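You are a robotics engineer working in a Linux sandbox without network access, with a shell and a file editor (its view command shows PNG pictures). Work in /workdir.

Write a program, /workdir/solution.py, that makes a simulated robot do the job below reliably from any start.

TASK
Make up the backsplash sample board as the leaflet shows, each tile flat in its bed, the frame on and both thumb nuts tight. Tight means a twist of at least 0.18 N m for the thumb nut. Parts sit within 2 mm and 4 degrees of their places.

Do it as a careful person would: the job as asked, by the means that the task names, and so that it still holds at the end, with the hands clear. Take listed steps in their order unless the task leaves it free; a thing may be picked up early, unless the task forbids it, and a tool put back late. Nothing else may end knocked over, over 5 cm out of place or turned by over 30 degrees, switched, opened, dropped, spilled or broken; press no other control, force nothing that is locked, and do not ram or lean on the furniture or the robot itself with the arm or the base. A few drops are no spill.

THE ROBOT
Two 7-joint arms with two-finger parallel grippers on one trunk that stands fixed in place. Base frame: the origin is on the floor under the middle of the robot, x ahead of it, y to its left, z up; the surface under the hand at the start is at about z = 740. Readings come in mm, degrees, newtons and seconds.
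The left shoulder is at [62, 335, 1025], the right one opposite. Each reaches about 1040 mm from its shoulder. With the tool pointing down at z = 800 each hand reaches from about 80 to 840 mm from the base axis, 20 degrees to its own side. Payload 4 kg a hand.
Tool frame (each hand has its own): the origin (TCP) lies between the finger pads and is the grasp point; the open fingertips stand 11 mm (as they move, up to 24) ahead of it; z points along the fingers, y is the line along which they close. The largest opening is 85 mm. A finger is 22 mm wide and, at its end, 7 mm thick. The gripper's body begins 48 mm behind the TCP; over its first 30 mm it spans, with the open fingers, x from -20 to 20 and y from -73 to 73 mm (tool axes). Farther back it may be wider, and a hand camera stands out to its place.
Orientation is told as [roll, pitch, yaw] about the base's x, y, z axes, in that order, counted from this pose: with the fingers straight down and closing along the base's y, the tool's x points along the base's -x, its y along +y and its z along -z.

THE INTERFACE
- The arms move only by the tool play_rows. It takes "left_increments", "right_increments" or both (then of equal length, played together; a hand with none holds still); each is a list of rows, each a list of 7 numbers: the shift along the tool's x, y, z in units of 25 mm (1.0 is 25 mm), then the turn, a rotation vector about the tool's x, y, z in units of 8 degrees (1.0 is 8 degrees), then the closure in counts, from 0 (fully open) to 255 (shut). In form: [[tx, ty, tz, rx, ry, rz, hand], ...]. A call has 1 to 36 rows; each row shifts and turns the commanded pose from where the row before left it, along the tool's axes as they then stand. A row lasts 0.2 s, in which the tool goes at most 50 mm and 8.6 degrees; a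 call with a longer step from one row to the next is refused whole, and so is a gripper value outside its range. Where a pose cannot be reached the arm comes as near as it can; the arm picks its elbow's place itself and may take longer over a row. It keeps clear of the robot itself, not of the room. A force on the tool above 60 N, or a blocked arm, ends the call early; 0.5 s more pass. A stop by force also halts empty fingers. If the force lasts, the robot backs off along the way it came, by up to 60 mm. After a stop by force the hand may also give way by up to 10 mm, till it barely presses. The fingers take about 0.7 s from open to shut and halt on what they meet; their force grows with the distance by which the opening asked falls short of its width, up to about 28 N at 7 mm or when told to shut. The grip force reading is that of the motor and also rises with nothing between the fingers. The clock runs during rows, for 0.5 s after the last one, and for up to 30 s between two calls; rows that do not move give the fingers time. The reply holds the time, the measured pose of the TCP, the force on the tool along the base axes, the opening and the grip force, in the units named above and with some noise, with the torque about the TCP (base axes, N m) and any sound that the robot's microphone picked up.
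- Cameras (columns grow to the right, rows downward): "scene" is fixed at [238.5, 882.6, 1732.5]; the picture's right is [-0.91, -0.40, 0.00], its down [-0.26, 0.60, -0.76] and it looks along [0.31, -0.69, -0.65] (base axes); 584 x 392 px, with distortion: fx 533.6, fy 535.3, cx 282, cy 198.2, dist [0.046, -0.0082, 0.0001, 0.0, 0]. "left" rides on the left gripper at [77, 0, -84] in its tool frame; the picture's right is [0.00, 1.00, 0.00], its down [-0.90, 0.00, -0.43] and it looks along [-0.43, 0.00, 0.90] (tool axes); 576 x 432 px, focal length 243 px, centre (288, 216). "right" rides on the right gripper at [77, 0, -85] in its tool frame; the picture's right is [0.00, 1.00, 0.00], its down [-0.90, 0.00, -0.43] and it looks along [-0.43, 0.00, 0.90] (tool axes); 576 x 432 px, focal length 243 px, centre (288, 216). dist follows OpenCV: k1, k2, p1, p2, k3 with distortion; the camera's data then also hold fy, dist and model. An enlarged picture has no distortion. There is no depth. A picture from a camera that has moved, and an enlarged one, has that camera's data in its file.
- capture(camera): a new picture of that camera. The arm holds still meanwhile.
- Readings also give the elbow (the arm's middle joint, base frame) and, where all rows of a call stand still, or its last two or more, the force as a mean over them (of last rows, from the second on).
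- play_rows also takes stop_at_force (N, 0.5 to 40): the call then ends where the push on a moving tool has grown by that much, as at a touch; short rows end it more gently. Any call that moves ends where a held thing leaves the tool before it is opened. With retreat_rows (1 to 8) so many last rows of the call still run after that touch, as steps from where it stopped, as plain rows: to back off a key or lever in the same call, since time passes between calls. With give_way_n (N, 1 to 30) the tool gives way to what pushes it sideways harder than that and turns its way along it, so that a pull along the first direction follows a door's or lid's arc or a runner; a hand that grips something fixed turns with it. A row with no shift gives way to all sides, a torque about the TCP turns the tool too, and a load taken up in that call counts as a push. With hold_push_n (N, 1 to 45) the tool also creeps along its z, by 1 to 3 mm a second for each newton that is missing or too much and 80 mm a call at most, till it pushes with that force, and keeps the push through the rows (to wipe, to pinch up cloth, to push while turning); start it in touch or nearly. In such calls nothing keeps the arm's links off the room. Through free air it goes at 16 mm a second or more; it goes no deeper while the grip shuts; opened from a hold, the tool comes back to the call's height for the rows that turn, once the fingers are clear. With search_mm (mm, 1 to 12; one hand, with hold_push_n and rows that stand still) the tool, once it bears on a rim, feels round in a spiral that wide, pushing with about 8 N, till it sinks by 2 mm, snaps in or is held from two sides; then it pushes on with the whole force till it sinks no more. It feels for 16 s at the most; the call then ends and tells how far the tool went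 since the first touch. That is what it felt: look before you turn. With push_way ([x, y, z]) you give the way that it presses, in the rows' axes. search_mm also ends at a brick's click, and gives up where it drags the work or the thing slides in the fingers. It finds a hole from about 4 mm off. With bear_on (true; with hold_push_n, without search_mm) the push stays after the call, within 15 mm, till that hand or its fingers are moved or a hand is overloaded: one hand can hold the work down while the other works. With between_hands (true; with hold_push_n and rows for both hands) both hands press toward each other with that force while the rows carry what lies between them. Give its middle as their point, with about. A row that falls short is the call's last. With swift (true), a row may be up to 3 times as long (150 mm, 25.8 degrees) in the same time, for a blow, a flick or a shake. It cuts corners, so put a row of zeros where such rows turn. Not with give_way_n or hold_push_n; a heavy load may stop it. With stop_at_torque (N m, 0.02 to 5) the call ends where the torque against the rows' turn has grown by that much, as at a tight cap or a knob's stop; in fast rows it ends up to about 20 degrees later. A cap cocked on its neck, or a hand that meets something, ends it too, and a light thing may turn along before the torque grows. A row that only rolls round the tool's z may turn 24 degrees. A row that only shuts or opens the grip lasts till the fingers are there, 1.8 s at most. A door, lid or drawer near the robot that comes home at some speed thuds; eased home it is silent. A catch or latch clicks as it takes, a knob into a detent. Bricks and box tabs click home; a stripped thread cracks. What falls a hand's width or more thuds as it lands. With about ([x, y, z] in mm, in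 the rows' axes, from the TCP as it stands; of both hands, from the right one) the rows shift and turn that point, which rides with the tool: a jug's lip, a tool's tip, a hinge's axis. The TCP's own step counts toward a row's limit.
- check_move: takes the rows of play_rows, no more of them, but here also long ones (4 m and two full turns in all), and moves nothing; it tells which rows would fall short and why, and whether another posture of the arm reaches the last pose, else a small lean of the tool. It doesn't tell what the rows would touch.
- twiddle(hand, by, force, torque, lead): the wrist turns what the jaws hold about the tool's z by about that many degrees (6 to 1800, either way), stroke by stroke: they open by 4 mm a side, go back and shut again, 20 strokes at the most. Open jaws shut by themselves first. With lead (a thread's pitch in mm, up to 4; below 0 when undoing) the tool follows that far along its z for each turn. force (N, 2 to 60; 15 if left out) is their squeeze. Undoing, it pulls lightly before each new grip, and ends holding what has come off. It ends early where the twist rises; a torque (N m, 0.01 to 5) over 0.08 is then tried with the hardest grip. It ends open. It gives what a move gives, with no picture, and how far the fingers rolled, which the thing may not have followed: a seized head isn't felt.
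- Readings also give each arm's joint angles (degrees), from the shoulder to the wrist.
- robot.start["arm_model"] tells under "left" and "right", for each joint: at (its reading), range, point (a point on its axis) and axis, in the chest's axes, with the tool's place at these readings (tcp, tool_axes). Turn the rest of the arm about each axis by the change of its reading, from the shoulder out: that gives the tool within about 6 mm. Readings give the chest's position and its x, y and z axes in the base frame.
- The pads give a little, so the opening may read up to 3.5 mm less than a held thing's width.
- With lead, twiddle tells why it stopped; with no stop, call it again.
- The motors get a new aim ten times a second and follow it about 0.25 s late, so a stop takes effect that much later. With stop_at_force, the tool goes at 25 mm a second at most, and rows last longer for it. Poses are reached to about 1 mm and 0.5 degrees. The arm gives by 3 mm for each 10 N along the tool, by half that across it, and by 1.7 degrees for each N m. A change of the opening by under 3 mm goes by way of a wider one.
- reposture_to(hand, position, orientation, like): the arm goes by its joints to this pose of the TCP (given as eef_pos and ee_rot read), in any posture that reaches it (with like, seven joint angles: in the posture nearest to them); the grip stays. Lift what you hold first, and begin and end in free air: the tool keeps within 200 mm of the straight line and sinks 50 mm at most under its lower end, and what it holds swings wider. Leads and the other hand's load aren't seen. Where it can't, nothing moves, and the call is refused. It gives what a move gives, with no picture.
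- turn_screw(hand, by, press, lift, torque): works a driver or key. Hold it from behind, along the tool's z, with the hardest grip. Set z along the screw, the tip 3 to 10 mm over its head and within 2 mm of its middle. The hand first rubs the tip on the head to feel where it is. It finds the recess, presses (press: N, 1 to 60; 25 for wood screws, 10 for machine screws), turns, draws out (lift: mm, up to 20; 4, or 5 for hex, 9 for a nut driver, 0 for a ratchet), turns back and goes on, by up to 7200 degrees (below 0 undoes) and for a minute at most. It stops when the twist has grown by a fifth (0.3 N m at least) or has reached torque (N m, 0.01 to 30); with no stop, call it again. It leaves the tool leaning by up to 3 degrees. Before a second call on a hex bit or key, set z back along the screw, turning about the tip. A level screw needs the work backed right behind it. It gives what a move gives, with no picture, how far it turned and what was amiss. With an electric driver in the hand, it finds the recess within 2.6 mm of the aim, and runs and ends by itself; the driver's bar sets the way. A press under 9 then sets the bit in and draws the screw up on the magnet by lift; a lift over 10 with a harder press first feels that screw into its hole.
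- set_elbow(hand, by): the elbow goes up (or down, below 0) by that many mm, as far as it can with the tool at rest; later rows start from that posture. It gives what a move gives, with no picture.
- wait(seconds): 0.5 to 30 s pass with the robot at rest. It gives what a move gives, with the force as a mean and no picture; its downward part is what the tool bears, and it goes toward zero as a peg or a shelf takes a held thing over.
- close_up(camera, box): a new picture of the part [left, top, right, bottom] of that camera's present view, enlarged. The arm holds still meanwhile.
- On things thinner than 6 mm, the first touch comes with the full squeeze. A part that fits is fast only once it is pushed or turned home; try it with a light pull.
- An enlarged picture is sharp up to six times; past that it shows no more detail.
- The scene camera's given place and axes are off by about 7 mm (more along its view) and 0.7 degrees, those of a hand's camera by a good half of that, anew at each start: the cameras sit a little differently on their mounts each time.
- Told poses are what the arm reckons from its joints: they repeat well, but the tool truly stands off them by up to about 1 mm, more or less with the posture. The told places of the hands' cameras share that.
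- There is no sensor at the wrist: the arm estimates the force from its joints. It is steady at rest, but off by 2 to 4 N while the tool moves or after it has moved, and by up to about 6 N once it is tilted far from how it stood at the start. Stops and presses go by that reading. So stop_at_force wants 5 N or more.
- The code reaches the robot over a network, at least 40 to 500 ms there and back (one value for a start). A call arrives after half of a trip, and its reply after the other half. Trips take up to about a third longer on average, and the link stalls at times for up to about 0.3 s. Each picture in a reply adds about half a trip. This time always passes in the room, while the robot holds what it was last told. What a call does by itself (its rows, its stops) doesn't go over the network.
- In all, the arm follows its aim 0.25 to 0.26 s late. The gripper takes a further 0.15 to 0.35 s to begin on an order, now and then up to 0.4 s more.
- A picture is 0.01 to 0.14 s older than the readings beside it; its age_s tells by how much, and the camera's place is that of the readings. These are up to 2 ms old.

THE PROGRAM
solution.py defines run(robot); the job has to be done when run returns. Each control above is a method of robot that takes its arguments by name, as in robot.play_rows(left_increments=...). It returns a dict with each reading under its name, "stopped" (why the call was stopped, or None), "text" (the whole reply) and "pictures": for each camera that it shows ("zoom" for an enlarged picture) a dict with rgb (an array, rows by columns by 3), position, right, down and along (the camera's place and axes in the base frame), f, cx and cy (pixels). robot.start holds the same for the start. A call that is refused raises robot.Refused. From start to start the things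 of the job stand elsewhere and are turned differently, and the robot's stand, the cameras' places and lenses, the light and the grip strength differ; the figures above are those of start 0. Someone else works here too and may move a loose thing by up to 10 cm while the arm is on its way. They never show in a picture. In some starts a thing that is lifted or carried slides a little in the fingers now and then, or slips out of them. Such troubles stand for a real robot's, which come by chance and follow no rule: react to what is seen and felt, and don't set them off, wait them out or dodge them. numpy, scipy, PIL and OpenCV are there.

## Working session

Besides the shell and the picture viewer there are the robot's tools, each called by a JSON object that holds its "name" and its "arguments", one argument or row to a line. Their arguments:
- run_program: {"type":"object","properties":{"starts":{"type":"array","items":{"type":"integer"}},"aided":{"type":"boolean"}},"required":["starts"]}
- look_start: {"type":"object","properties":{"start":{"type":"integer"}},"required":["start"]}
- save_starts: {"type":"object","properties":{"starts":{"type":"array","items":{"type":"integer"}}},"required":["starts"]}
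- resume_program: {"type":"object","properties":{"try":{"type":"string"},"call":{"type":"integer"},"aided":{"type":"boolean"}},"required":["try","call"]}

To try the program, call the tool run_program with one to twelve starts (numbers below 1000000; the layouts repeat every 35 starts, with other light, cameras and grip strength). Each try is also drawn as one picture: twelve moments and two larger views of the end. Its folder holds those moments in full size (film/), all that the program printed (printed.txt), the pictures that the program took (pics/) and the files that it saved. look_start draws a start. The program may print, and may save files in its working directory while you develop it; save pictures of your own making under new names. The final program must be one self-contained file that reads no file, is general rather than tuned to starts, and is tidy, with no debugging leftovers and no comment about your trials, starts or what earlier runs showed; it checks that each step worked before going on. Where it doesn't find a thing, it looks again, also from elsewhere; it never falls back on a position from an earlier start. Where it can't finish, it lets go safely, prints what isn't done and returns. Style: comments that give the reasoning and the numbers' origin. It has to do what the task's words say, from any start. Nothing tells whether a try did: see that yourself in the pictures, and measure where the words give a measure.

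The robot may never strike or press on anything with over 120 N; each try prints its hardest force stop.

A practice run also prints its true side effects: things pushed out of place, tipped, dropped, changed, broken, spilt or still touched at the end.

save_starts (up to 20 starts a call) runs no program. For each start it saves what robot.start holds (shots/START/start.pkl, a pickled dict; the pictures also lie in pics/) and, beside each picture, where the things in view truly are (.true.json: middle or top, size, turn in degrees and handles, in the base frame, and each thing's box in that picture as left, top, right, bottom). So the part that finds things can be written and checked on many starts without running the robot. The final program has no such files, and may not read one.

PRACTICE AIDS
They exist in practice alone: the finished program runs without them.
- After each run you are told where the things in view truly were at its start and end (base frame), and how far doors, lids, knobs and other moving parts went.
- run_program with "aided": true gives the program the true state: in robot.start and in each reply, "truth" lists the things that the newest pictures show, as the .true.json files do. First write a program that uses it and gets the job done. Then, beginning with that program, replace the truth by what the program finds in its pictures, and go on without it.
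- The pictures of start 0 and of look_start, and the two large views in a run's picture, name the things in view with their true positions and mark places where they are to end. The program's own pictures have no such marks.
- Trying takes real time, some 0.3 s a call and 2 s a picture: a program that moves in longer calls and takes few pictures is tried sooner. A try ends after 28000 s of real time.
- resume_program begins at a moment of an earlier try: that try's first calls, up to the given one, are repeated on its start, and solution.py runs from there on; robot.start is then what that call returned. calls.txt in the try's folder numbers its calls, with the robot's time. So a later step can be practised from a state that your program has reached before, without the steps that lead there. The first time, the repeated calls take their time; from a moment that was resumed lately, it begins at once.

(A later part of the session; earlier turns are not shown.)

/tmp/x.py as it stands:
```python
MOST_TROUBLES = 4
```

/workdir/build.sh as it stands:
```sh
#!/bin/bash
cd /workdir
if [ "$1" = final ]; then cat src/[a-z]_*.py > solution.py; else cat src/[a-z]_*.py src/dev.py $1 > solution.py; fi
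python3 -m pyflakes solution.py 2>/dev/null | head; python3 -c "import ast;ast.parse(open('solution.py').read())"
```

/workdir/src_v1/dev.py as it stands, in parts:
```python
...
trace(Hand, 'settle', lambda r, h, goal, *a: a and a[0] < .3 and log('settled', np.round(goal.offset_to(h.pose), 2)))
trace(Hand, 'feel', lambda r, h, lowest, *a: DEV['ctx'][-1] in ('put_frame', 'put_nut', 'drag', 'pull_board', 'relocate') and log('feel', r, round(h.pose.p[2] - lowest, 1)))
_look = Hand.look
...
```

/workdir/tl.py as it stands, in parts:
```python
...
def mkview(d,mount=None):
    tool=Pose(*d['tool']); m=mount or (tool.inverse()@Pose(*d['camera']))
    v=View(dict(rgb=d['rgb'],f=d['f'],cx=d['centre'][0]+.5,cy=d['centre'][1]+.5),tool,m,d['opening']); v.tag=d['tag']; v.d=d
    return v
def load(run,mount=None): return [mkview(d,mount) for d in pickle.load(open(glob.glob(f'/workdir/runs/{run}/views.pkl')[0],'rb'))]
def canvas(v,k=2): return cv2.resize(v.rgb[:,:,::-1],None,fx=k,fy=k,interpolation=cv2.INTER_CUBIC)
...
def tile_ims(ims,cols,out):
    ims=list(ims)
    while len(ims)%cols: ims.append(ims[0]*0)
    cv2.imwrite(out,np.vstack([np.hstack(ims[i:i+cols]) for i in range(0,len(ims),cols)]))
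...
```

{"name": "run_program", "arguments": {
  "starts": [0,8,21,2],
  "aided": true
}}

```text
start 0: the program crashed; ended at 0 s after 0 calls; force stops 0; side effects: none; picture: runs/013_start0/film.png
truly, at the start (base frame, mm): sample board middle [641.0, -102.0, 762.0], turned -87.0 degrees; travertine tile middle [698.0, -295.0, 745.0], turned 173.0 degrees; travertine tile middle [671.0, -483.0, 745.0], turned -85.0 degrees; medium slate strip middle [673.0, -573.0, 745.0], turned 178.0 degrees; short glass strip middle [542.0, -578.0, 745.0], turned -98.0 degrees; long glass strip middle [547.0, -382.0, 745.0], turned -85.0 degrees; short marble strip middle [581.0, -486.0, 745.0], turned 8.0 degrees; long glass strip middle [595.0, -401.0, 745.0], turned -92.0 degrees; medium glass strip middle [661.0, -370.0, 745.0], turned -39.0 degrees; travertine tile middle [774.0, -409.0, 745.0], turned -172.0 degrees; travertine tile middle [897.0, -449.0, 745.0], turned -133.0 degrees; sample frame middle [675.0, 198.0, 744.0], turned 0.0 degrees; thumb nut middle [597.0, 327.0, 747.0], turned -180.0 degrees; thumb nut middle [896.0, 340.0, 747.0], turned -144.0 degrees; model end wall middle [610.0, -637.0, 780.0], turned 0.0 degrees; model partition middle [610.0, -679.0, 780.0], turned 0.0 degrees
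truly, at the end (base frame, mm): sample board middle [641.0, -102.0, 762.0], turned -87.0 degrees; travertine tile middle [698.0, -295.0, 745.0], turned 173.0 degrees; travertine tile middle [671.0, -483.0, 745.0], turned -85.0 degrees; medium slate strip middle [673.0, -573.0, 745.0], turned 178.0 degrees; short glass strip middle [542.0, -578.0, 745.0], turned -98.0 degrees; long glass strip middle [547.0, -382.0, 745.0], turned -85.0 degrees; short marble strip middle [581.0, -486.0, 745.0], turned 8.0 degrees; long glass strip middle [595.0, -401.0, 745.0], turned -92.0 degrees; medium glass strip middle [661.0, -370.0, 745.0], turned -39.0 degrees; travertine tile middle [774.0, -409.0, 745.0], turned -172.0 degrees; travertine tile middle [897.0, -449.0, 745.0], turned -133.0 degrees; sample frame middle [675.0, 198.0, 744.0], turned 0.0 degrees; thumb nut middle [597.0, 327.0, 747.0], turned -180.0 degrees; thumb nut middle [896.0, 340.0, 747.0], turned -144.0 degrees; model end wall middle [610.0, -637.0, 780.0], turned 0.0 degrees; model partition middle [610.0, -679.0, 780.0], turned 0.0 degrees
Traceback (most recent call last):
  File "solution.py", line 1645, in <module>
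    for n in 'survey pick relocate drag pull_board lay_tile check_tile put_frame check_frame put_nut check_nut screw let_go'.split(): trace(Job, n)
                                                                                                                                      ~~~~~^^^^^^^^
  File "solution.py", line 1633, in trace
    f = getattr(cls, name)
AttributeError: type object 'Job' has no attribute 'relocate'. Did you mean: 'release'?

start 8: the program crashed; ended at 0 s after 0 calls; force stops 0; side effects: none; picture: runs/013_start8/film.png
truly, at the start (base frame, mm): sample board middle [723.0, 239.0, 762.0], turned 89.0 degrees; travertine tile middle [574.0, 162.0, 745.0], turned 83.0 degrees; travertine tile middle [659.0, -173.0, 745.0], turned -94.0 degrees; medium slate strip middle [569.0, -139.0, 745.0], turned 100.0 degrees; short glass strip middle [782.0, -224.0, 745.0], turned 170.0 degrees; long glass strip middle [533.0, -42.0, 745.0], turned -76.0 degrees; short marble strip middle [556.0, -218.0, 745.0], turned -72.0 degrees; long glass strip middle [595.0, -31.0, 745.0], turned -83.0 degrees; medium glass strip middle [834.0, 0.0, 745.0], turned -64.0 degrees; travertine tile middle [681.0, 29.0, 745.0], turned -96.0 degrees; travertine tile middle [774.0, -152.0, 745.0], turned 178.0 degrees; sample frame middle [683.0, 516.0, 744.0], turned 1.0 degrees; thumb nut middle [530.0, 293.0, 747.0], turned -25.0 degrees; thumb nut middle [531.0, 674.0, 747.0], turned 113.0 degrees; model end wall middle [610.0, -287.0, 780.0], turned 0.0 degrees; model partition middle [610.0, -329.0, 780.0], turned 0.0 degrees
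truly, at the end (base frame, mm): sample board middle [723.0, 239.0, 762.0], turned 89.0 degrees; travertine tile middle [574.0, 162.0, 745.0], turned 83.0 degrees; travertine tile middle [659.0, -173.0, 745.0], turned -94.0 degrees; medium slate strip middle [569.0, -139.0, 745.0], turned 100.0 degrees; short glass strip middle [782.0, -224.0, 745.0], turned 170.0 degrees; long glass strip middle [533.0, -42.0, 745.0], turned -76.0 degrees; short marble strip middle [556.0, -218.0, 745.0], turned -72.0 degrees; long glass strip middle [595.0, -31.0, 745.0], turned -83.0 degrees; medium glass strip middle [834.0, 0.0, 745.0], turned -64.0 degrees; travertine tile middle [681.0, 29.0, 745.0], turned -96.0 degrees; travertine tile middle [774.0, -152.0, 745.0], turned 178.0 degrees; sample frame middle [683.0, 516.0, 744.0], turned 1.0 degrees; thumb nut middle [530.0, 293.0, 747.0], turned -25.0 degrees; thumb nut middle [531.0, 674.0, 747.0], turned 113.0 degrees; model end wall middle [610.0, -287.0, 780.0], turned 0.0 degrees; model partition middle [610.0, -329.0, 780.0], turned 0.0 degrees
Traceback (most recent call last):
  File "solution.py", line 1645, in <module>
    for n in 'survey pick relocate drag pull_board lay_tile check_tile put_frame check_frame put_nut check_nut screw let_go'.split(): trace(Job, n)
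                                                                                                                                      ~~~~~^^^^^^^^
  File "solution.py", line 1633, in trace
    f = getattr(cls, name)
AttributeError: type object 'Job' has no attribute 'relocate'. Did you mean: 'release'?

start 21: the program crashed; ended at 0 s after 0 calls; force stops 0; side effects: none; picture: runs/013_start21/film.png
truly, at the start (base frame, mm): sample board middle [667.0, -112.0, 762.0], turned 12.0 degrees; travertine tile middle [562.0, -532.0, 745.0], turned -149.0 degrees; travertine tile middle [831.0, -502.0, 745.0], turned -58.0 degrees; medium slate strip middle [916.0, -372.0, 745.0], turned -9.0 degrees; short glass strip middle [594.0, -299.0, 745.0], turned -89.0 degrees; long glass strip middle [501.0, -319.0, 745.0], turned -92.0 degrees; short marble strip middle [521.0, -431.0, 745.0], turned 24.0 degrees; long glass strip middle [612.0, -429.0, 745.0], turned 44.0 degrees; medium glass strip middle [547.0, -339.0, 745.0], turned -88.0 degrees; travertine tile middle [733.0, -311.0, 745.0], turned 152.0 degrees; travertine tile middle [719.0, -489.0, 745.0], turned -63.0 degrees; sample frame middle [677.0, 182.0, 744.0], turned -5.0 degrees; thumb nut middle [610.0, 326.0, 747.0], turned 88.0 degrees; thumb nut middle [822.0, 331.0, 747.0], turned -178.0 degrees
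truly, at the end (base frame, mm): sample board middle [667.0, -112.0, 762.0], turned 12.0 degrees; travertine tile middle [562.0, -532.0, 745.0], turned -149.0 degrees; travertine tile middle [831.0, -502.0, 745.0], turned -58.0 degrees; medium slate strip middle [916.0, -372.0, 745.0], turned -9.0 degrees; short glass strip middle [594.0, -299.0, 745.0], turned -89.0 degrees; long glass strip middle [501.0, -319.0, 745.0], turned -92.0 degrees; short marble strip middle [521.0, -431.0, 745.0], turned 24.0 degrees; long glass strip middle [612.0, -429.0, 745.0], turned 44.0 degrees; medium glass strip middle [547.0, -339.0, 745.0], turned -88.0 degrees; travertine tile middle [733.0, -311.0, 745.0], turned 152.0 degrees; travertine tile middle [719.0, -489.0, 745.0], turned -63.0 degrees; sample frame middle [677.0, 182.0, 744.0], turned -5.0 degrees; thumb nut middle [610.0, 326.0, 747.0], turned 88.0 degrees; thumb nut middle [822.0, 331.0, 747.0], turned -178.0 degrees
Traceback (most recent call last):
  File "solution.py", line 1645, in <module>
    for n in 'survey pick relocate drag pull_board lay_tile check_tile put_frame check_frame put_nut check_nut screw let_go'.split(): trace(Job, n)
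                                                                                                                                      ~~~~~^^^^^^^^
  File "solution.py", line 1633, in trace
    f = getattr(cls, name)
AttributeError: type object 'Job' has no attribute 'relocate'. Did you mean: 'release'?

start 2: the program crashed; ended at 0 s after 0 calls; force stops 0; side effects: none; picture: runs/013_start2/film.png
truly, at the start (base frame, mm): sample board middle [711.0, -123.0, 762.0], turned -84.0 degrees; travertine tile middle [665.0, -466.0, 745.0], turned 132.0 degrees; travertine tile middle [924.0, -345.0, 745.0], turned 152.0 degrees; medium slate strip middle [553.0, -550.0, 745.0], turned 179.0 degrees; short glass strip middle [574.0, -329.0, 745.0], turned 128.0 degrees; long glass strip middle [511.0, -430.0, 745.0], turned 90.0 degrees; short marble strip middle [716.0, -560.0, 745.0], turned 132.0 degrees; long glass strip middle [580.0, -450.0, 745.0], turned 86.0 degrees; medium glass strip middle [535.0, -222.0, 745.0], turned -157.0 degrees; travertine tile middle [793.0, -351.0, 745.0], turned -89.0 degrees; travertine tile middle [940.0, -488.0, 745.0], turned -159.0 degrees; sample frame middle [678.0, 170.0, 744.0], turned -3.0 degrees; thumb nut middle [729.0, 360.0, 747.0], turned 150.0 degrees; thumb nut middle [665.0, 321.0, 747.0], turned -10.0 degrees
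truly, at the end (base frame, mm): sample board middle [711.0, -123.0, 762.0], turned -84.0 degrees; travertine tile middle [665.0, -466.0, 745.0], turned 132.0 degrees; travertine tile middle [924.0, -345.0, 745.0], turned 152.0 degrees; medium slate strip middle [553.0, -550.0, 745.0], turned 179.0 degrees; short glass strip middle [574.0, -329.0, 745.0], turned 128.0 degrees; long glass strip middle [511.0, -430.0, 745.0], turned 90.0 degrees; short marble strip middle [716.0, -560.0, 745.0], turned 132.0 degrees; long glass strip middle [580.0, -450.0, 745.0], turned 86.0 degrees; medium glass strip middle [535.0, -222.0, 745.0], turned -157.0 degrees; travertine tile middle [793.0, -351.0, 745.0], turned -89.0 degrees; travertine tile middle [940.0, -488.0, 745.0], turned -159.0 degrees; sample frame middle [678.0, 170.0, 744.0], turned -3.0 degrees; thumb nut middle [729.0, 360.0, 747.0], turned 150.0 degrees; thumb nut middle [665.0, 321.0, 747.0], turned -10.0 degrees
Traceback (most recent call last):
  File "solution.py", line 1645, in <module>
    for n in 'survey pick relocate drag pull_board lay_tile check_tile put_frame check_frame put_nut check_nut screw let_go'.split(): trace(Job, n)
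                                                                                                                                      ~~~~~^^^^^^^^
  File "solution.py", line 1633, in trace
    f = getattr(cls, name)
AttributeError: type object 'Job' has no attribute 'relocate'. Did you mean: 'release'?
```

```bash
cd /workdir && sed -i "s/survey pick relocate drag pull_board/survey pick transfer slide pull_board/; s/'drag', 'pull_board', 'relocate'/'slide', 'pull_board', 'transfer'/" src/dev.py && echo 'cd /tmp && python3 -c "import runpy;runpy.run_path(\"/workdir/solution.py\")"' >> build.sh && ./build.sh /tmp/x.py
```

```text
(no output)
```

{"name": "run_program", "arguments": {
  "starts": [0,8],
  "aided": true
}}

```text
start 0: the program ran to its end; ended at 1175 s after 572 calls; force stops 0; side effects: none; picture: runs/014_start0/film.png
truly, at the start (base frame, mm): sample board middle [641.0, -102.0, 762.0], turned -87.0 degrees; travertine tile middle [698.0, -295.0, 745.0], turned 173.0 degrees; travertine tile middle [671.0, -483.0, 745.0], turned -85.0 degrees; medium slate strip middle [673.0, -573.0, 745.0], turned 178.0 degrees; short glass strip middle [542.0, -578.0, 745.0], turned -98.0 degrees; long glass strip middle [547.0, -382.0, 745.0], turned -85.0 degrees; short marble strip middle [581.0, -486.0, 745.0], turned 8.0 degrees; long glass strip middle [595.0, -401.0, 745.0], turned -92.0 degrees; medium glass strip middle [661.0, -370.0, 745.0], turned -39.0 degrees; travertine tile middle [774.0, -409.0, 745.0], turned -172.0 degrees; travertine tile middle [897.0, -449.0, 745.0], turned -133.0 degrees; sample frame middle [675.0, 198.0, 744.0], turned 0.0 degrees; thumb nut middle [597.0, 327.0, 747.0], turned -180.0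 degrees; thumb nut middle [896.0, 340.0, 747.0], turned -144.0 degrees; model end wall middle [610.0, -637.0, 780.0], turned 0.0 degrees; model partition middle [610.0, -679.0, 780.0], turned 0.0 degrees
truly, at the end (base frame, mm): sample board middle [641.0, -101.0, 762.0], turned -87.0 degrees; travertine tile middle [692.0, -46.0, 759.0], turned 93.0 degrees; travertine tile middle [698.0, -150.0, 759.0], turned -87.0 degrees; medium slate strip middle [650.0, -31.0, 759.0], turned 93.0 degrees; short glass strip middle [654.0, -87.0, 759.0], turned -87.0 degrees; long glass strip middle [658.0, -157.0, 759.0], turned -87.0 degrees; short marble strip middle [622.0, -21.0, 759.0], turned 93.0 degrees; long glass strip middle [627.0, -90.0, 759.0], turned -87.0 degrees; medium glass strip middle [632.0, -172.0, 759.0], turned -87.0 degrees; travertine tile middle [584.0, -53.0, 759.0], turned -87.0 degrees; travertine tile middle [590.0, -157.0, 759.0], turned -87.0 degrees; sample frame middle [640.0, -102.0, 769.0], turned 93.0 degrees; thumb nut middle [633.0, 20.0, 780.0], turned 157.0 degrees; thumb nut middle [896.0, 340.0, 747.0], turned -144.0 degrees; model end wall middle [610.0, -637.0, 780.0], turned 0.0 degrees; model partition middle [610.0, -679.0, 780.0], turned 0.0 degrees
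Working on the nut at (-122, 0): the board is not where it was. Looking again.
Working on the nut at (122, 0): the nut is not where it was seen. Looking again.
Working on the nut at (122, 0): the nut is not where it was seen. Looking again.
Working on the nut at (122, 0): the nut is not where it was seen. Looking again.
Not done: nut at (122, 0)

start 8: the program ran to its end; ended at 549 s after 312 calls; force stops 0; side effects: none; picture: runs/014_start8/film.png
truly, at the start (base frame, mm): sample board middle [723.0, 239.0, 762.0], turned 89.0 degrees; travertine tile middle [574.0, 162.0, 745.0], turned 83.0 degrees; travertine tile middle [659.0, -173.0, 745.0], turned -94.0 degrees; medium slate strip middle [569.0, -139.0, 745.0], turned 100.0 degrees; short glass strip middle [782.0, -224.0, 745.0], turned 170.0 degrees; long glass strip middle [533.0, -42.0, 745.0], turned -76.0 degrees; short marble strip middle [556.0, -218.0, 745.0], turned -72.0 degrees; long glass strip middle [595.0, -31.0, 745.0], turned -83.0 degrees; medium glass strip middle [834.0, 0.0, 745.0], turned -64.0 degrees; travertine tile middle [681.0, 29.0, 745.0], turned -96.0 degrees; travertine tile middle [774.0, -152.0, 745.0], turned 178.0 degrees; sample frame middle [683.0, 516.0, 744.0], turned 1.0 degrees; thumb nut middle [530.0, 293.0, 747.0], turned -25.0 degrees; thumb nut middle [531.0, 674.0, 747.0], turned 113.0 degrees; model end wall middle [610.0, -287.0, 780.0], turned 0.0 degrees; model partition middle [610.0, -329.0, 780.0], turned 0.0 degrees
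truly, at the end (base frame, mm): sample board middle [689.0, 256.0, 762.0], turned 91.0 degrees; travertine tile middle [635.0, 203.0, 759.0], turned 91.0 degrees; travertine tile middle [659.0, -10.0, 745.0], turned -89.0 degrees; medium slate strip middle [677.0, 185.0, 759.0], turned 91.0 degrees; short glass strip middle [630.0, -54.0, 753.0], turned 7.0 degrees; long glass strip middle [533.0, -42.0, 745.0], turned -76.0 degrees; short marble strip middle [556.0, -218.0, 745.0], turned -72.0 degrees; long glass strip middle [596.0, -27.0, 745.0], turned -84.0 degrees; medium glass strip middle [834.0, 0.0, 745.0], turned -64.0 degrees; travertine tile middle [634.0, 307.0, 759.0], turned -89.0 degrees; travertine tile middle [774.0, -152.0, 745.0], turned 178.0 degrees; sample frame middle [683.0, 516.0, 744.0], turned 1.0 degrees; thumb nut middle [530.0, 293.0, 747.0], turned -25.0 degrees; thumb nut middle [531.0, 674.0, 747.0], turned 113.0 degrees; model partition middle [610.0, -329.0, 780.0], turned 0.0 degrees; model door wall middle [685.0, -413.0, 780.0], turned 0.0 degrees
Working on the short black at (-14, 13.5): the short black is not where it was seen. Looking again.
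Working on the short black at (-14, 13.5): the short black cannot be made out in the fingers. Looking again.
Working on the short black at (-14, 13.5): the short black is not where it was seen. Looking again.
Working on the short black at (-14, 13.5): there is no room to slide the short black. Looking again.
Not done: short black at (-14, 13.5); long amber at (56, 13.5); marble at (-82, -13.5); long black at (-12, -13.5); medium amber at (70, -13.5); travertine at (-52, -54); travertine at (52, -54); frame; nut at (-122, 0); nut at (122, 0)
```

```bash
cd /workdir && cut -c1-210 runs/014_start0/log.txt | sed -n '1,75p'
```

```text
[2 15s]  > survey
[25 66s]   mount left [ 0.17 -1.06  5.5   0.07 -0.27  0.5 ] [640.5, -102.1, 740.0] y-86.9 t0.0
[34 88s]   mount right [ 1.48 -4.02  2.62 -0.1  -0.22  0.01] [641.4, -101.8, 740.0] y-86.6 t0.0
[34 88s] found board@[641, -102, 740]/-87 frame@[676, 196, 741]/0 travertine@[898, -450, 740]/48 travertine@[700, -296, 740]/172 travertine@[672, -486, 740]/96 travertine@[776, -410, 740]/8 long amber@[550, -38
[34 88s]  > pick right travertine@[700, -296, 740]/172 [0.0, 0.0, 0.0] y0.0 t0.0
[37 100s]   fit travertine  [v11] 10 [ 1.46 -0.58 -0.97 -0.05  0.29  1.03] s0.93 w1.00 n78 [0.04 0.02 0.07 0.03]
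[41 109s] picked ground 0.5 o 50.0 held [ 0.   0.  26.2] j [-0.1, 61.1, -7.3, 58.6, 7.1, 60.9, -13.7]
[41 109s] > lay_tile right [travertine,-52,54]
[46 116s]  fit travertine H [v13] 1.5 [-0.37  0.35 -1.21  0.31  0.28 -0.08] s1.00 w1.00 n64 [0.04 0.03 0.08 0.04]
[46 116s]  fit travertine H [v13] 10 [-7.91  0.27 -1.23 -1.34  0.39 -0.06] s1.00 w1.00 n69 [0.04 0.04 0.07 0.04]
[46 116s]  fit board  [v12,v13] 8 [-0.09 -0.23 -0.95  0.34 -0.03  0.01] s0.82 w0.96 n199 [0.03 0.03 0.07 0.02]
[49 120s]  fit travertine H [v15] 1.5 [-0.01 -0.02 -0.03  0.09  0.01  0.01] s0.94 w1.00 n61 [0.04 0.03 0.08 0.04]
[49 120s]  fit travertine H [v15] 10 [-3.32 -0.08 -0.12 -1.24  0.2   0.05] s0.97 w1.00 n60 [0.04 0.04 0.08 0.04]
[49 120s]  fit board  [v14,v15] 2 [-0.11 -0.34 -0.92  0.19 -0.02 -0.03] s0.75 w0.91 n153 [0.03 0.04 0.06 0.03]
[58 131s]  settled [-0.   -0.32  0.11  0.1   0.2   0.22]
[60 134s]  > check_tile [travertine,-52,54]
[63 135s]   fit board  [v16,v17] 6 [ 0.22  0.29 -0.84  0.34 -0.01 -0.01] s0.75 w0.73 n193 [0.03 0.02 0.05 0.02]
[63 135s]   fit travertine  [v17] 0.8 [ 0.1  -0.78  1.2  -0.1  -0.3  -0.72] s0.75 w0.33 n71 [0.05 0.02 0.09 0.04]
[63 135s]   fit travertine  [v17] 7 [ 1.09 -1.58  2.48 -4.81 -1.61 -0.59] s0.88 w0.89 n84 [0.05 0.03 0.09 0.03]
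[65 141s]   press 2.4
[71 152s]   fit board  [v18,v19] 6 [-0.09  0.39 -0.94  0.36  0.02 -0.01] s0.72 w0.67 n184 [0.03 0.02 0.05 0.02]
[71 152s]   fit travertine  [v19] 0.8 [-0.19 -0.55  0.11  0.1   0.04  0.01] s1.00 w1.00 n107 [0.03 0.02 0.07 0.03]
[71 152s]   fit travertine  [v19] 7 [-0.19 -0.53 -1.89  0.23  0.05  0.01] s1.00 w1.00 n108 [0.03 0.02 0.07 0.03]
[73 158s]   press 0.4
[74 160s] TRUTH ('travertine', -52, 54) [754.0, 764.0] 0 [-1.4  0.7]
[74 160s]  > pick right travertine@[672, -486, 740]/96 [0.0, 0.0, 0.0] y0.0 t0.0
[77 165s]   fit travertine  [v20] 10 [ 2.28  0.69 -0.72 -0.18  0.05 -0.97] s1.00 w1.00 n97 [0.04 0.02 0.07 0.03]
[82 174s] picked ground 0.5 o 50.0 held [ 0.   0.  25.8] j [-9.8, 59.6, 10.2, 61.8, -10.3, 59.7, -64.8]
[82 174s] > lay_tile right [travertine,52,54]
[87 182s]  fit travertine H [v22] 1.5 [ 0.24  0.34 -1.41  0.05  0.16  0.29] s1.00 w1.00 n63 [0.04 0.03 0.08 0.04]
[87 182s]  fit travertine H [v22] 10 [-7.84  0.34 -1.42  0.58  0.4   0.29] s0.89 w1.00 n60 [0.04 0.04 0.08 0.04]
[87 182s]  fit board  [v21,v22] 8 [ 0.   -0.69 -1.25  0.11 -0.03  0.02] s0.80 w1.00 n144 [0.06 0.08 0.14 0.03]
[90 185s]  fit travertine H [v24] 1.5 [-0.07  0.01 -0.02  0.41  0.31  0.03] s0.85 w1.00 n54 [0.05 0.03 0.09 0.05]
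[90 185s]  fit travertine H [v24] 10 [-2.91  0.02  0.08  0.8   0.9   0.16] s0.97 w1.00 n59 [0.05 0.03 0.09 0.04]
[90 185s]  fit board  [v23,v24] 2 [ 0.19  0.09 -0.85  0.18  0.07 -0.04] s0.84 w0.50 n93 [0.1  0.27 0.41 0.05]
[99 196s]  settled [-0.63 -0.4  -0.74  0.14  0.28  0.22]
[101 200s]  > check_tile [travertine,52,54]
[104 201s]   fit board  [v25,v26] 6 [-0.17  0.05 -0.92  0.37 -0.05  0.04] s0.84 w0.95 n183 [0.04 0.03 0.06 0.02]
[104 201s]   fit travertine  [v26] 0.8 [-0.03  0.02  0.14  0.15  0.02  0.27] s0.98 w1.00 n99 [0.04 0.02 0.07 0.03]
[104 201s]   fit travertine  [v26] 7 [ 3.55  0.29 -1.03  1.56  5.33 -0.59] s0.73 w0.68 n67 [0.04 0.03 0.13 0.04]
[106 207s]   press 0.3
[107 209s] TRUTH ('travertine', 52, 54) [754.0, 764.0] 0 [0.  0.5]
[107 209s]  > pick right slate@[674, -574, 740]/0 [0.0, 0.0, 0.0] y0.0 t0.0
[112 216s]   fit slate  [v27] 10 [-1.    0.67 -0.55  0.03 -0.22 -1.6 ] s0.88 w1.00 n60 [0.1  0.04 0.16 0.05]
[119 227s] picked ground 0.64 o 22.8 held [ 0.    0.   28.36] j [-23.3, 64.0, -4.6, 50.9, 4.8, 65.7, 17.6]
[119 227s] > lay_tile right [slate,-70,13.50]
[124 236s]  fit slate H [v29] 1.5 [-0.53 -0.29 -1.52  0.1  -1.16  0.14] s0.95 w1.00 n37 [0.11 0.06 0.14 0.05]
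[124 236s]  fit slate H [v29] 10 [ 0.64 -0.19  0.19 -0.22 -2.86  0.4 ] s0.95 w1.00 n40 [0.12 0.07 0.15 0.05]
[124 236s]  fit board  [v28,v29] 8 [ 0.02  0.24 -0.51  0.24  0.02 -0.01] s0.75 w0.84 n145 [0.04 0.02 0.06 0.02]
[128 240s]  fit slate H [v31] 1.5 [-0.03  0.04 -0.01  0.2  -0.05  0.02] s0.95 w1.00 n40 [0.1  0.06 0.14 0.05]
[128 240s]  fit slate H [v31] 10 [ 4.8  -0.28  1.96 -0.44  6.07  0.68] s0.83 w1.00 n32 [0.09 0.08 0.16 0.06]
[128 240s]  fit board  [v30,v31] 2 [-0.04 -0.25 -0.67  0.32  0.02 -0.  ] s0.71 w0.78 n132 [0.03 0.02 0.05 0.03]
[137 252s]  settled [ 0.4   0.74  1.05 -0.2   0.01  0.21]
[139 255s]  > check_tile [slate,-70,13.50]
[142 257s]   fit board  [v32,v33] 6 [ 0.03  0.23 -0.66  0.35  0.15 -0.1 ] s0.83 w0.88 n209 [0.03 0.02 0.06 0.02]
[142 257s]   fit slate  [v33] 0.8 [-0.77 -0.1   0.04  0.03  0.21  0.11] s0.72 w0.50 n33 [0.09 0.04 0.18 0.07]
[142 257s]   fit slate  [v33] 7 [ 2.97 -0.95  2.23 -2.77  4.36  0.66] s0.88 w0.75 n58 [0.09 0.15 0.24 0.07]
[144 262s]   press 2.8
[150 274s]   fit board  [v34,v35] 6 [ 0.05 -0.15 -0.83  0.4   0.12  0.03] s0.79 w0.89 n192 [0.03 0.02 0.06 0.02]
[150 274s]   fit slate  [v35] 0.8 [-0.68 -0.41  0.21  0.01 -0.01  0.35] s0.91 w1.00 n53 [0.07 0.03 0.13 0.04]
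[150 274s]   fit slate  [v35] 7 [-0.66 -0.41 -1.75  0.   -0.07  0.35] s0.91 w1.00 n53 [0.09 0.09 0.18 0.04]
[152 280s]   press 0.2
[153 281s] TRUTH ('slate', -70, 13.5) [754.0, 764.0] 0 [-0.6  0.2]
[153 281s]  > pick right short black@[544, -580, 740]/84 [0.0, 0.0, 0.0] y0.0 t0.0
[156 288s]   fit short black  [v36] 10 [ 0.9   1.76 -0.84  0.03 -0.15 -2.27] s0.82 w1.00 n40 [0.12 0.04 0.18 0.09]
[164 301s] picked ground 0.54 o 22.8 held [ 0.    0.   28.96] j [-40.2, 51.8, -22.8, 84.9, 24.3, 48.1, 90.5]
[164 301s] > lay_tile right [short black,-14,13.50]
[170 312s]  fit short black H [v38] 1.5 [-0.45 -0.3  -1.46  0.17 -1.71  0.19] s0.85 w1.00 n17 [0.21 0.06 0.25 0.12]
[170 312s]  fit short black H [v38] 10 [ 1.57 -0.21  1.12  1.   -4.58 -0.63] s0.77 w1.00 n27 [0.21 0.07 0.22 0.18]
[170 312s]  fit board  [v37,v38] 8 [-0.2   0.4  -0.66  0.14  0.08 -0.03] s0.84 w0.82 n166 [0.03 0.02 0.06 0.02]
[173 315s]  fit short black H [v40] 1.5 [-0.07 -0.02 -0.12 -0.32  0.05  0.27] s0.75 w1.00 n24 [0.19 0.06 0.2  0.17]
[173 315s]  fit short black H [v40] 10 [ 2.04 -0.08  0.05 -0.58 10.82  0.29] s0.47 w1.00 n23 [0.21 0.09 0.3  0.19]
[173 315s]  fit board  [v39,v40] 2 [ 0.05 -0.36 -0.72  0.01  0.    0.02] s0.73 w0.78 n97 [0.03 0.03 0.07 0.03]
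[182 327s]  settled [ 0.15 -0.13 -0.84 -0.13  0.43  0.22]
[184 330s]  > check_tile [short black,-14,13.50]
```

```bash
cd /workdir && grep -E "TRUTH|press|picked" runs/014_start0/log.txt | cut -c1-150; grep -n "put_frame" runs/014_start0/log.txt; awk '/> put_frame/{f=1} f' runs/014_start0/log.txt | cut -c1-230
```

```text
[41 109s] picked ground 0.5 o 50.0 held [ 0.   0.  26.2] j [-0.1, 61.1, -7.3, 58.6, 7.1, 60.9, -13.7]
[65 141s]   press 2.4
[73 158s]   press 0.4
[74 160s] TRUTH ('travertine', -52, 54) [754.0, 764.0] 0 [-1.4  0.7]
[82 174s] picked ground 0.5 o 50.0 held [ 0.   0.  25.8] j [-9.8, 59.6, 10.2, 61.8, -10.3, 59.7, -64.8]
[106 207s]   press 0.3
[107 209s] TRUTH ('travertine', 52, 54) [754.0, 764.0] 0 [0.  0.5]
[119 227s] picked ground 0.64 o 22.8 held [ 0.    0.   28.36] j [-23.3, 64.0, -4.6, 50.9, 4.8, 65.7, 17.6]
[144 262s]   press 2.8
[152 280s]   press 0.2
[153 281s] TRUTH ('slate', -70, 13.5) [754.0, 764.0] 0 [-0.6  0.2]
[164 301s] picked ground 0.54 o 22.8 held [ 0.    0.   28.96] j [-40.2, 51.8, -22.8, 84.9, 24.3, 48.1, 90.5]
[189 338s]   press 0.2
[190 339s] TRUTH ('short black', -14, 13.5) [754.0, 764.0] 0 [-1.2 -0.3]
[199 357s] picked ground 0.54 o 22.8 held [ 0.    0.   28.66] j [5.1, 45.1, 17.7, 97.8, -19.1, 39.9, -62.6]
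[223 390s]   press 0.1
[224 392s] TRUTH ('long amber', 56, 13.5) [754.0, 764.0] 0 [0.1 0.3]
[233 407s] picked ground 0.44 o 22.8 held [ 0.    0.   28.96] j [-18.2, 49.6, -2.5, 84.6, 2.9, 46.0, 22.7]
[257 441s]   press 0.4
[258 443s] TRUTH ('marble', -82, -13.5) [754.0, 764.0] 0 [-0.2 -0.9]
[267 461s] picked ground 0.64 o 23.2 held [ 0.    0.   29.76] j [3.9, 49.8, 20.5, 86.8, -21.8, 47.2, -67.0]
[291 494s]   press 0.0
[292 496s] TRUTH ('long black', -12, -13.5) [754.0, 764.0] 0 [0.2 0.9]
[300 509s] picked ground 0.74 o 22.8 held [ 0.    0.   29.46] j [0.8, 55.5, 9.7, 70.7, -9.7, 54.4, -28.8]
[324 542s]   press 0.2
[325 544s] TRUTH ('medium amber', 70, -13.5) [754.0, 764.0] 0 [-0.7  0.8]
[344 576s] picked ground 0.5 o 50.0 held [ 0.   0.  25.9] j [-6.3, 69.2, 1.6, 39.0, -1.6, 71.9, 15.1]
[369 611s]   press 0.2
[370 613s] TRUTH ('travertine', -52, -54) [754.0, 764.0] 0 [-0.6 -0.1]
[390 652s] picked ground 0.83 o 50.0 held [ 0.    0.   25.37] j [-10.3, 70.4, -10.1, 37.3, 10.3, 73.0, 57.2]
[415 686s]   press 0.1
[416 688s] TRUTH ('travertine', 52, -54) [754.0, 764.0] 0 [-0.2 -0.3]
[427 710s] picked ground 0.06 o 19.9 held [ 0.   85.   25.84] j [2.1, 57.7, -4.9, 66.4, 5.2, 55.9, -7.6]
[453 760s]   press 9.6
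[457 765s] TRUTH ('frame', 0, 0) [764.0, 773.0] 0 [-2.   0.1]
[466 784s] picked ground 0.14 o 24.9 held [ 0.    0.   28.76] j [-3.0, 49.1, -5.6, 86.4, 5.8, 44.8, -4.4]
[504 861s] picked ground 0.03 o 24.9 held [ 0.    0.   28.87] j [-3.2, 49.0, -5.8, 86.5, 6.2, 44.7, -4.8]
[523 1066s] TRUTH ('nut', -122.0, 0) [773.0, 788.0] 0 [-0.8 -0.8]
194:[427 710s] > put_frame left [frame,0,0]
[427 710s] > put_frame left [frame,0,0]
[432 722s]  fit frame H [v90] 1.5 [-0.36 -0.43 -1.65  0.01  0.97 -0.19] s0.94 w0.87 n37 [0.13 0.06 0.19 0.07]
[432 722s]  fit frame H [v90] 10 [-2.13 -0.49 -1.76 -0.66 -0.32 -0.16] s0.78 w0.93 n33 [0.1  0.06 0.18 0.07]
[432 722s]  fit board  [v90] 8 [ 0.76  0.05 -0.75 -0.    0.   -0.4 ] s0.66 w0.53 n57 [0.16 0.19 0.24 0.09]
[434 723s]  fit frame H [v91] 1.5 [ 0.08  0.05  0.02  0.06  0.23 -0.05] s0.97 w1.00 n40 [0.13 0.06 0.18 0.07]
[434 723s]  fit frame H [v91] 10 [-2.8  -0.18 -0.18 -0.72 -1.45  0.12] s0.94 w0.94 n31 [0.13 0.06 0.18 0.07]
[434 723s]  fit board  [v91] 2 [ 0.64 -0.18 -0.74 -0.09 -0.23 -0.11] s0.61 w0.27 n52 [0.15 0.18 0.24 0.12]
[441 732s]  settled [ 0.75  0.32 -0.08 -0.02 -0.1  -0.11]
[442 735s]  feel False 1.6
[443 735s]  fit frame H [v92] 1.5 [ 0.26  0.01 -0.49 -0.06  0.53  0.14] s0.97 w0.88 n38 [0.14 0.06 0.17 0.07]
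[443 735s]  fit frame H [v92] 10 [ 0.37  0.   -0.47  0.13  0.86  0.18] s0.97 w0.88 n39 [0.15 0.06 0.18 0.07]
[445 740s]  > check_frame [frame,0,0]
[448 745s]   fit board  [v93] 8 [ 1.13  0.28 -5.9  -0.01 -0.07  0.44] s0.82 w0.62 n42 [0.2  0.1  0.49 0.06]
[448 745s]   fit frame  [v93] 4 [-0.53 -1.63  1.38  0.3   0.02 -0.26] s0.96 w0.97 n159 [0.08 0.05 0.07 0.03]
[453 760s]   press 9.6
[457 765s]   fit board  [v94] 8 [-1.19  0.69  4.45 -0.15 -0.27  0.44] s0.78 w0.62 n106 [0.1  0.19 0.4  0.06]
[457 765s]   fit frame  [v94] 4 [ 0.26 -1.51 -8.89  0.22  0.25 -0.63] s0.95 w0.97 n187 [0.08 0.04 0.06 0.03]
[457 765s] TRUTH ('frame', 0, 0) [764.0, 773.0] 0 [-2.   0.1]
[457 765s]  > pick left nut@[598, 326, 736]/0 [0.0, 0.0, 0.0] y0.0 t0.0
[461 774s]   fit nut  [v95] 10 [-0.91 -0.09  4.02  0.09 -0.04  0.  ] s0.69 w0.80 n49 [0.14 0.05 0.18 0.  ]
[466 784s] picked ground 0.14 o 24.9 held [ 0.    0.   28.76] j [-3.0, 49.1, -5.6, 86.4, 5.8, 44.8, -4.4]
[466 784s] > put_nut left [nut,-122.00,0]
[472 792s]  fit nut H [v97] 2 [ 0.23 -0.47 -0.07 -0.66 -0.39 -0.  ] s0.73 w0.80 n43 [0.24 0.08 0.24 0.  ]
[472 792s]  fit nut H [v97] 7 [ 0.19 -0.55 -0.11 -1.   -0.39 -0.  ] s0.77 w0.90 n44 [0.25 0.08 0.25 0.  ]
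[472 792s]  fit board  [v96,v97] 8 [ 0.02  2.04 -0.04 -0.   -0.   -0.72] s1.00 w1.00 n6 [5.6  0.49 1.4  0.25]
[472 792s]  TROUBLE the board is not where it was
[472 792s] > let_go
[478 807s]  > survey
[481 814s]   ! play_rows [687.9, -32.2, 1088.8] 84.4  left hand out of reach, approached as far as the arm can: row 1 (row 1: joint 4 at its end (1 is at the shoulder); short by 5.0 mm and 1.0 degrees)
[495 839s] found board@[642, -104, 740]/-86 nut@[598, 328, 736]/0 nut@[898, 340, 736]/0
[495 839s]  > pick left nut@[598, 328, 736]/0 [0.0, 0.0, 0.0] y0.0 t0.0
[499 852s]   fit nut  [v103] 10 [-0.72 -1.52  3.95  0.08 -0.04  0.  ] s0.67 w0.70 n49 [0.14 0.05 0.18 0.  ]
[504 861s] picked ground 0.03 o 24.9 held [ 0.    0.   28.87] j [-3.2, 49.0, -5.8, 86.5, 6.2, 44.7, -4.8]
[504 861s] > put_nut left [nut,-122.00,0]
[509 868s]  fit nut H [v105] 2 [ 0.62 -0.47 -0.04 -0.19 -0.62 -0.  ] s0.73 w0.90 n41 [0.27 0.08 0.27 0.  ]
[509 868s]  fit nut H [v105] 7 [ 0.68 -0.48  0.01 -0.23 -0.67 -0.  ] s0.73 w0.90 n41 [0.28 0.08 0.28 0.  ]
[509 868s]  fit board  [v104,v105] 8 [-0.58  2.52 -0.99  0.05  0.11 -0.67] s0.84 w0.00 n37 [0.28 0.15 0.3  0.08]
[512 870s]  fit nut H [v107] 2 [ 0.18 -0.02  0.17 -0.04 -0.17 -0.  ] s0.77 w0.90 n42 [0.26 0.07 0.26 0.  ]
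[512 870s]  fit nut H [v107] 7 [ 0.21 -0.03  0.19 -0.07 -0.2   0.  ] s0.73 w0.90 n41 [0.28 0.08 0.27 0.  ]
[512 870s]  fit board  [v106,v107] 2 [-0.98 -4.08 -1.78  0.07 -0.37  0.21] s0.76 w0.86 n48 [0.22 0.15 0.23 0.09]
[513 873s]  settled [-0.11 -0.22  0.48 -0.03  0.09  0.1 ]
[515 877s]  feel True 8.9
[515 877s]  > screw left
[516 942s]   ! twiddle [633.7, 20.0, 805.8] 38.0  fingers rolled: 930.0 | strokes: 6
[517 1002s]   ! twiddle [633.2, 20.3, 804.5] 38.0  fingers rolled: 710.0 | strokes: 5
[518 1057s]   ! twiddle [632.9, 20.1, 804.2] 38.0 the twist at the wrist rose to the torque asked for fingers rolled: 523.0 | strokes: 5 | stopped: the twist at the wrist rose to the torque asked for
[519 1059s]  > check_nut [nut,-122.00,0]
[523 1066s]   fit board  [v108] 8 [-1.44  0.3   0.23 -0.63 -0.13 -0.06] s0.74 w0.59 n91 [0.19 0.12 0.23 0.06]
[523 1066s]   fit nut  [v109] 1 [ 1.04  0.26 -4.43  2.08 -0.25 -0.  ] s0.81 w1.00 n50 [0.08 0.21 0.26 0.  ]
[523 1066s] TRUTH ('nut', -122.0, 0) [773.0, 788.0] 0 [-0.8 -0.8]
[523 1066s] > slide left nut@[898, 340, 736]/0 [-150.0, -20.0, 0.0]
[526 1072s]  fit nut  [v110] 10 [0. 0. 0. 0. 0. 0.] s0.00 w0.00 n0 [inf inf inf inf]
[526 1072s]  TROUBLE the nut is not where it was seen
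[526 1072s] > let_go
[528 1076s]  > survey
[541 1103s] found board@[642, -104, 740]/-84 nut@[898, 338, 736]/0
[541 1103s] > slide left nut@[898, 338, 736]/0 [-150.0, -20.0, 0.0]
[547 1119s]  fit nut  [v116] 10 [0. 0. 0. 0. 0. 0.] s0.00 w0.00 n0 [inf inf inf inf]
[547 1119s]  TROUBLE the nut is not where it was seen
[547 1119s] > let_go
[549 1123s]  > survey
[562 1151s] found board@[642, -104, 740]/-84 nut@[898, 338, 736]/0
[562 1151s] > slide left nut@[898, 338, 736]/0 [-150.0, -20.0, 0.0]
[568 1166s]  fit nut  [v122] 10 [0. 0. 0. 0. 0. 0.] s0.00 w0.00 n0 [inf inf inf inf]
[568 1166s]  TROUBLE the nut is not where it was seen
[568 1166s] > let_go
[572 1175s] END cpu 27
```

```bash
cd /workdir && grep -vE "fit (travertine|slate) H|fit board" runs/014_start8/log.txt | cut -c1-230; cat >> tl.py <<'EOF'
def loadpk(run):
    V=[];f=open(glob.glob(f'/workdir/runs/{run}/views.pk')[0],'rb')
    while True:
        try: d=pickle.load(f)
        except EOFError: return V
        d['rgb']=cv2.imdecode(d['rgb'],1);v=mkview(d);v.n=len(V);V.append(v)
def sheet(V,idx,out='pics/s.png',cols=3,k=1):
    ims=[]
    for i in idx:
        im=cv2.resize(canvas(V[i],k),(576*k,432*k));cv2.putText(im,f'v{i} {V[i].tag}',(4,16),0,.5,(0,255,255));ims.append(im)
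    tile_ims(ims,cols,out)
EOF
cat > sv.py <<'EOF'
from tl import *
V=loadpk(sys.argv[1]);idx=[int(a) for a in sys.argv[2:]];sheet(V,idx,cols=3 if len(idx)>4 else 2)
EOF
python3 sv.py 014_start0 90 93 96 104 106 108
```

```text
[2 14s]  > survey
[26 60s]   mount left [ 2.3  -0.47  8.44  0.32 -0.2   0.24] [722.9, 237.8, 740.0] y89.2 t0.0
[34 79s]   mount right [-3.79 -3.17  1.18 -0.41  0.01  0.08] [723.7, 239.8, 740.0] y89.6 t0.0
[34 79s] found board@[724, 240, 740]/90 frame@[684, 514, 741]/0 travertine@[680, 28, 740]/84 travertine@[660, -174, 740]/88 travertine@[774, -154, 740]/0 travertine@[576, 160, 740]/80 long amber@[534, -42, 740]/104 medium amber@[8
[34 79s] > transfer left travertine@[576, 160, 740]/80 [530.0, 160.0, 740.0] y89.6 t0.0
[34 79s]   > pick left travertine@[576, 160, 740]/80 [0.0, 0.0, 0.0] y0.0 t0.0
[39 96s]    fit travertine  [v11] 10 [ 0.54  1.92 -1.06  0.05  0.03  2.63] s0.80 w0.89 n81 [0.04 0.03 0.08 0.04]
[46 106s]  picked ground 0.58 o 50.0 held [ 0.    0.   26.42] j [23.2, 49.2, 8.7, 86.3, -9.0, 44.9, -93.7]
[50 114s]  feel True 5.5
[52 117s] > pull_board [-40.0, 16.0, 0.0]
[58 128s]  feel False 0.2
[63 136s]   > survey
[66 142s]    ! play_rows [688.1, -31.5, 1089.4] 84.1  left hand out of reach, approached as far as the arm can: row 1 (row 1: joint 4 at its end (1 is at the shoulder); short by 4.0 mm and 1.0 degrees)
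[79 162s]  found board@[688, 254, 740]/89 frame@[684, 514, 741]/0 travertine@[772, -154, 740]/176 travertine@[658, -176, 740]/88 travertine@[530, 160, 740]/88 travertine@[680, 26, 740]/84 long amber@[534, -44, 740]/104 medium ambe
[79 162s]  > pick left travertine@[530, 160, 740]/88 [0.0, 0.0, 0.0] y0.0 t0.0
[83 178s]   fit travertine  [v18] 10 [ 0.23  0.88 -1.38  0.05 -0.01  1.86] s0.80 w1.00 n79 [0.04 0.02 0.08 0.04]
[89 187s] picked ground 0.38 o 50.0 held [ 0.    0.   25.82] j [24.2, 45.4, 7.2, 95.8, -8.3, 39.0, -102.6]
[89 187s] > lay_tile left [travertine,-52,54]
[107 204s]  settled [-0.34  0.07  0.45 -0.12 -0.13  0.29]
[109 207s]  > check_tile [travertine,-52,54]
[112 208s]   fit travertine  [v24] 0.8 [-0.45 -0.02  0.01 -0.25  0.1   0.54] s0.70 w0.89 n82 [0.04 0.02 0.09 0.04]
[112 208s]   fit travertine  [v24] 7 [ 4.53 -1.38  5.51 -0.25 -2.08  0.33] s0.70 w1.00 n66 [0.04 0.03 0.09 0.04]
[114 213s]   press 0.3
[115 214s] TRUTH ('travertine', -52, 54) [754.0, 764.0] 0 [0.7 0.8]
[115 214s]  > pick left travertine@[680, 26, 740]/84 [0.0, 0.0, 0.0] y0.0 t0.0
[120 219s]   fit travertine  [v25] 10 [ 2.1   0.12 -0.84  0.12  0.06 -0.01] s0.82 w1.00 n77 [0.04 0.02 0.08 0.04]
[124 226s] picked ground 0.88 o 50.0 held [ 0.    0.   25.22] j [28.2, 68.8, 8.8, 40.1, -9.1, 71.6, -106.2]
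[124 226s] > lay_tile left [travertine,52,54]
[142 245s]  settled [-0.34  0.09 -0.04  0.05  0.4   0.35]
[144 248s]  > check_tile [travertine,52,54]
[147 248s]   fit travertine  [v31] 0.8 [ 0.01  0.17 -0.04  0.08  0.09 -0.05] s0.64 w1.00 n80 [0.04 0.02 0.09 0.04]
[147 248s]   fit travertine  [v31] 7 [ 4.94 -1.49  4.85  0.01 -1.27  0.23] s0.79 w0.67 n49 [0.04 0.03 0.11 0.04]
[149 254s]   press 0.3
[150 255s] TRUTH ('travertine', 52, 54) [754.0, 764.0] 0 [-0.3  0.5]
[150 255s]  > pick left slate@[570, -140, 740]/104 [0.0, 0.0, 0.0] y0.0 t0.0
[155 263s]   fit slate  [v32] 10 [ 0.92  1.93 -0.8  -0.05  0.22 -4.09] s0.84 w1.00 n51 [0.11 0.04 0.19 0.06]
[163 273s] picked ground 1.03 o 22.9 held [ 0.    0.   28.67] j [36.2, 70.7, -24.4, 39.1, 24.6, 73.2, 28.0]
[163 273s] > lay_tile left [slate,-70,13.50]
[178 289s]  settled [ 0.04 -0.01 -0.33  0.2   0.    0.13]
[180 293s]  > check_tile [slate,-70,13.50]
[183 294s]   fit slate  [v38] 0.8 [-0.46 -0.22 -0.03  0.04 -0.09  0.14] s0.88 w1.00 n60 [0.08 0.03 0.14 0.05]
[183 294s]   fit slate  [v38] 7 [-1.16 -0.06 -1.7   1.05 -2.11  0.24] s0.88 w1.00 n58 [0.1  0.11 0.2  0.05]
[185 300s]   press 0.5
[186 301s] TRUTH ('slate', -70, 13.5) [754.0, 764.0] 0 [1.3 0.1]
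[186 301s] > transfer right travertine@[658, -176, 740]/88 [660.0, -10.0, 740.0] y90.6 t0.0
[186 301s]   > pick right travertine@[658, -176, 740]/88 [0.0, 0.0, 0.0] y0.0 t0.0
[191 313s]    fit travertine  [v39] 10 [ 2.83 -0.63  0.23 -0.06  0.13 -1.77] s1.00 w1.00 n93 [0.04 0.02 0.07 0.03]
[196 321s]  picked ground -0.07 o 50.0 held [ 0.    0.   26.47] j [3.5, 60.6, -24.7, 65.0, 25.0, 59.2, 56.7]
[201 332s]  feel True 5.0
[203 335s] > slide right short black@[782, -226, 740]/168 [-90.0, 30.0, 0.0]
[206 341s]  fit short black  [v40] 10 [ 0.97 -2.41 -0.02  0.27 -0.09  2.53] s0.83 w1.00 n22 [0.12 0.05 0.41 0.2 ]
[208 346s]  feel True 9.5
[211 352s]  fit short black  [v41] 10 [-1.07 -0.29 -0.05  0.29 -0.16  0.05] s1.00 w1.00 n25 [0.11 0.05 0.38 0.17]
[211 352s] > transfer right short black@[693, -196, 740]/171 [570.0, -130.0, 740.0] y-179.4 t0.0
[211 352s]   > pick right short black@[693, -196, 740]/171 [0.0, 0.0, 0.0] y0.0 t0.0
[216 358s]    fit short black  [v42] 10 [ 0.01 -0.09  0.48 -0.02 -0.   -0.02] s0.82 w0.00 n32 [0.09 0.04 0.19 0.08]
[216 358s]    TROUBLE the short black is not where it was seen
[216 358s] > let_go
[218 362s]  > survey
[231 385s] found board@[688, 254, 740]/91 frame@[684, 514, 741]/0 travertine@[658, -12, 740]/92 travertine@[774, -154, 740]/176 long amber@[534, -44, 740]/104 medium amber@[832, -2, 740]/116 long black@[596, -32, 740]/96 short bla
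[231 385s] > transfer right short black@[692, -198, 740]/168 [570.0, -130.0, 740.0] y-179.4 t0.0
[231 385s]   > pick right short black@[692, -198, 740]/168 [0.0, 0.0, 0.0] y0.0 t0.0
[237 402s]    fit short black  [v48] 10 [-0.96 -2.61  0.39 -0.01  0.28  2.55] s0.82 w1.00 n37 [0.12 0.04 0.18 0.09]
[243 411s]  picked ground 0.13 o 23.2 held [ 0.    0.   28.27] j [10.6, 61.4, -3.2, 57.0, 3.3, 61.3, -23.0]
[247 420s]  feel True 5.3
[249 424s]  > pick left short black@[570, -129, 740]/-180 [0.0, 0.0, 0.0] y0.0 t0.0
[257 436s]   fit short black  [v49] 10 [ 2.12  0.46 -1.34 -0.    0.3  -0.62] s0.82 w1.00 n40 [0.11 0.04 0.17 0.09]
[265 446s] picked ground 0.93 o 22.9 held [ 0.    0.   29.37] j [39.8, 68.2, -7.4, 41.3, 7.4, 71.0, -44.9]
[265 446s] > lay_tile left [short black,-14,13.50]
[270 454s]  fit short black H [v51] 1.5 [-1.09  0.54 -0.97 -0.49  0.91  0.07] s0.44 w0.71 n23 [0.21 0.07 0.25 0.13]
[270 454s]  fit short black H [v51] 10 [-0.94  0.96 -0.62 -0.38  3.83  0.16] s0.88 w0.86 n19 [0.23 0.08 0.26 0.22]
[270 454s]  TROUBLE the short black cannot be made out in the fingers
[270 454s] > let_go
[272 458s]  ! play_rows [582.9, -66.9, 825.4] 0.0 stopped in row 17 (left hand): the held thing left the tool; the commanded pose is now the measured one 
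[276 470s]  > survey
[290 495s] found board@[688, 254, 740]/91 frame@[684, 514, 741]/0 travertine@[774, -154, 740]/176 travertine@[660, -12, 740]/92 long amber@[534, -42, 740]/104 medium amber@[832, -2, 740]/120 long black@[596, -28, 740]/96 short bla
[290 495s] > slide right short black@[944, -706, 740]/60 [-120.0, 30.0, 0.0]
[292 505s]  fit short black  [v57] 10 [0. 0. 0. 0. 0. 0.] s0.00 w0.00 n0 [inf inf inf inf]
[292 505s]  TROUBLE the short black is not where it was seen
[292 505s] > let_go
[294 508s]  > survey
[302 528s]   ! play_rows [689.7, -31.1, 1087.0] 84.1  left hand out of reach, approached as far as the arm can: row 1 (row 1: joint 4 at its end (1 is at the shoulder); short by 6.0 mm and 1.0 degrees)
[308 534s] found board@[688, 254, 740]/91 frame@[684, 514, 741]/0 travertine@[772, -154, 740]/176 travertine@[660, -12, 740]/92 long amber@[534, -44, 740]/104 medium amber@[832, -2, 740]/116 long black@[596, -28, 740]/96 short bla
[308 534s] > let_go
[312 549s] END cpu 36
```

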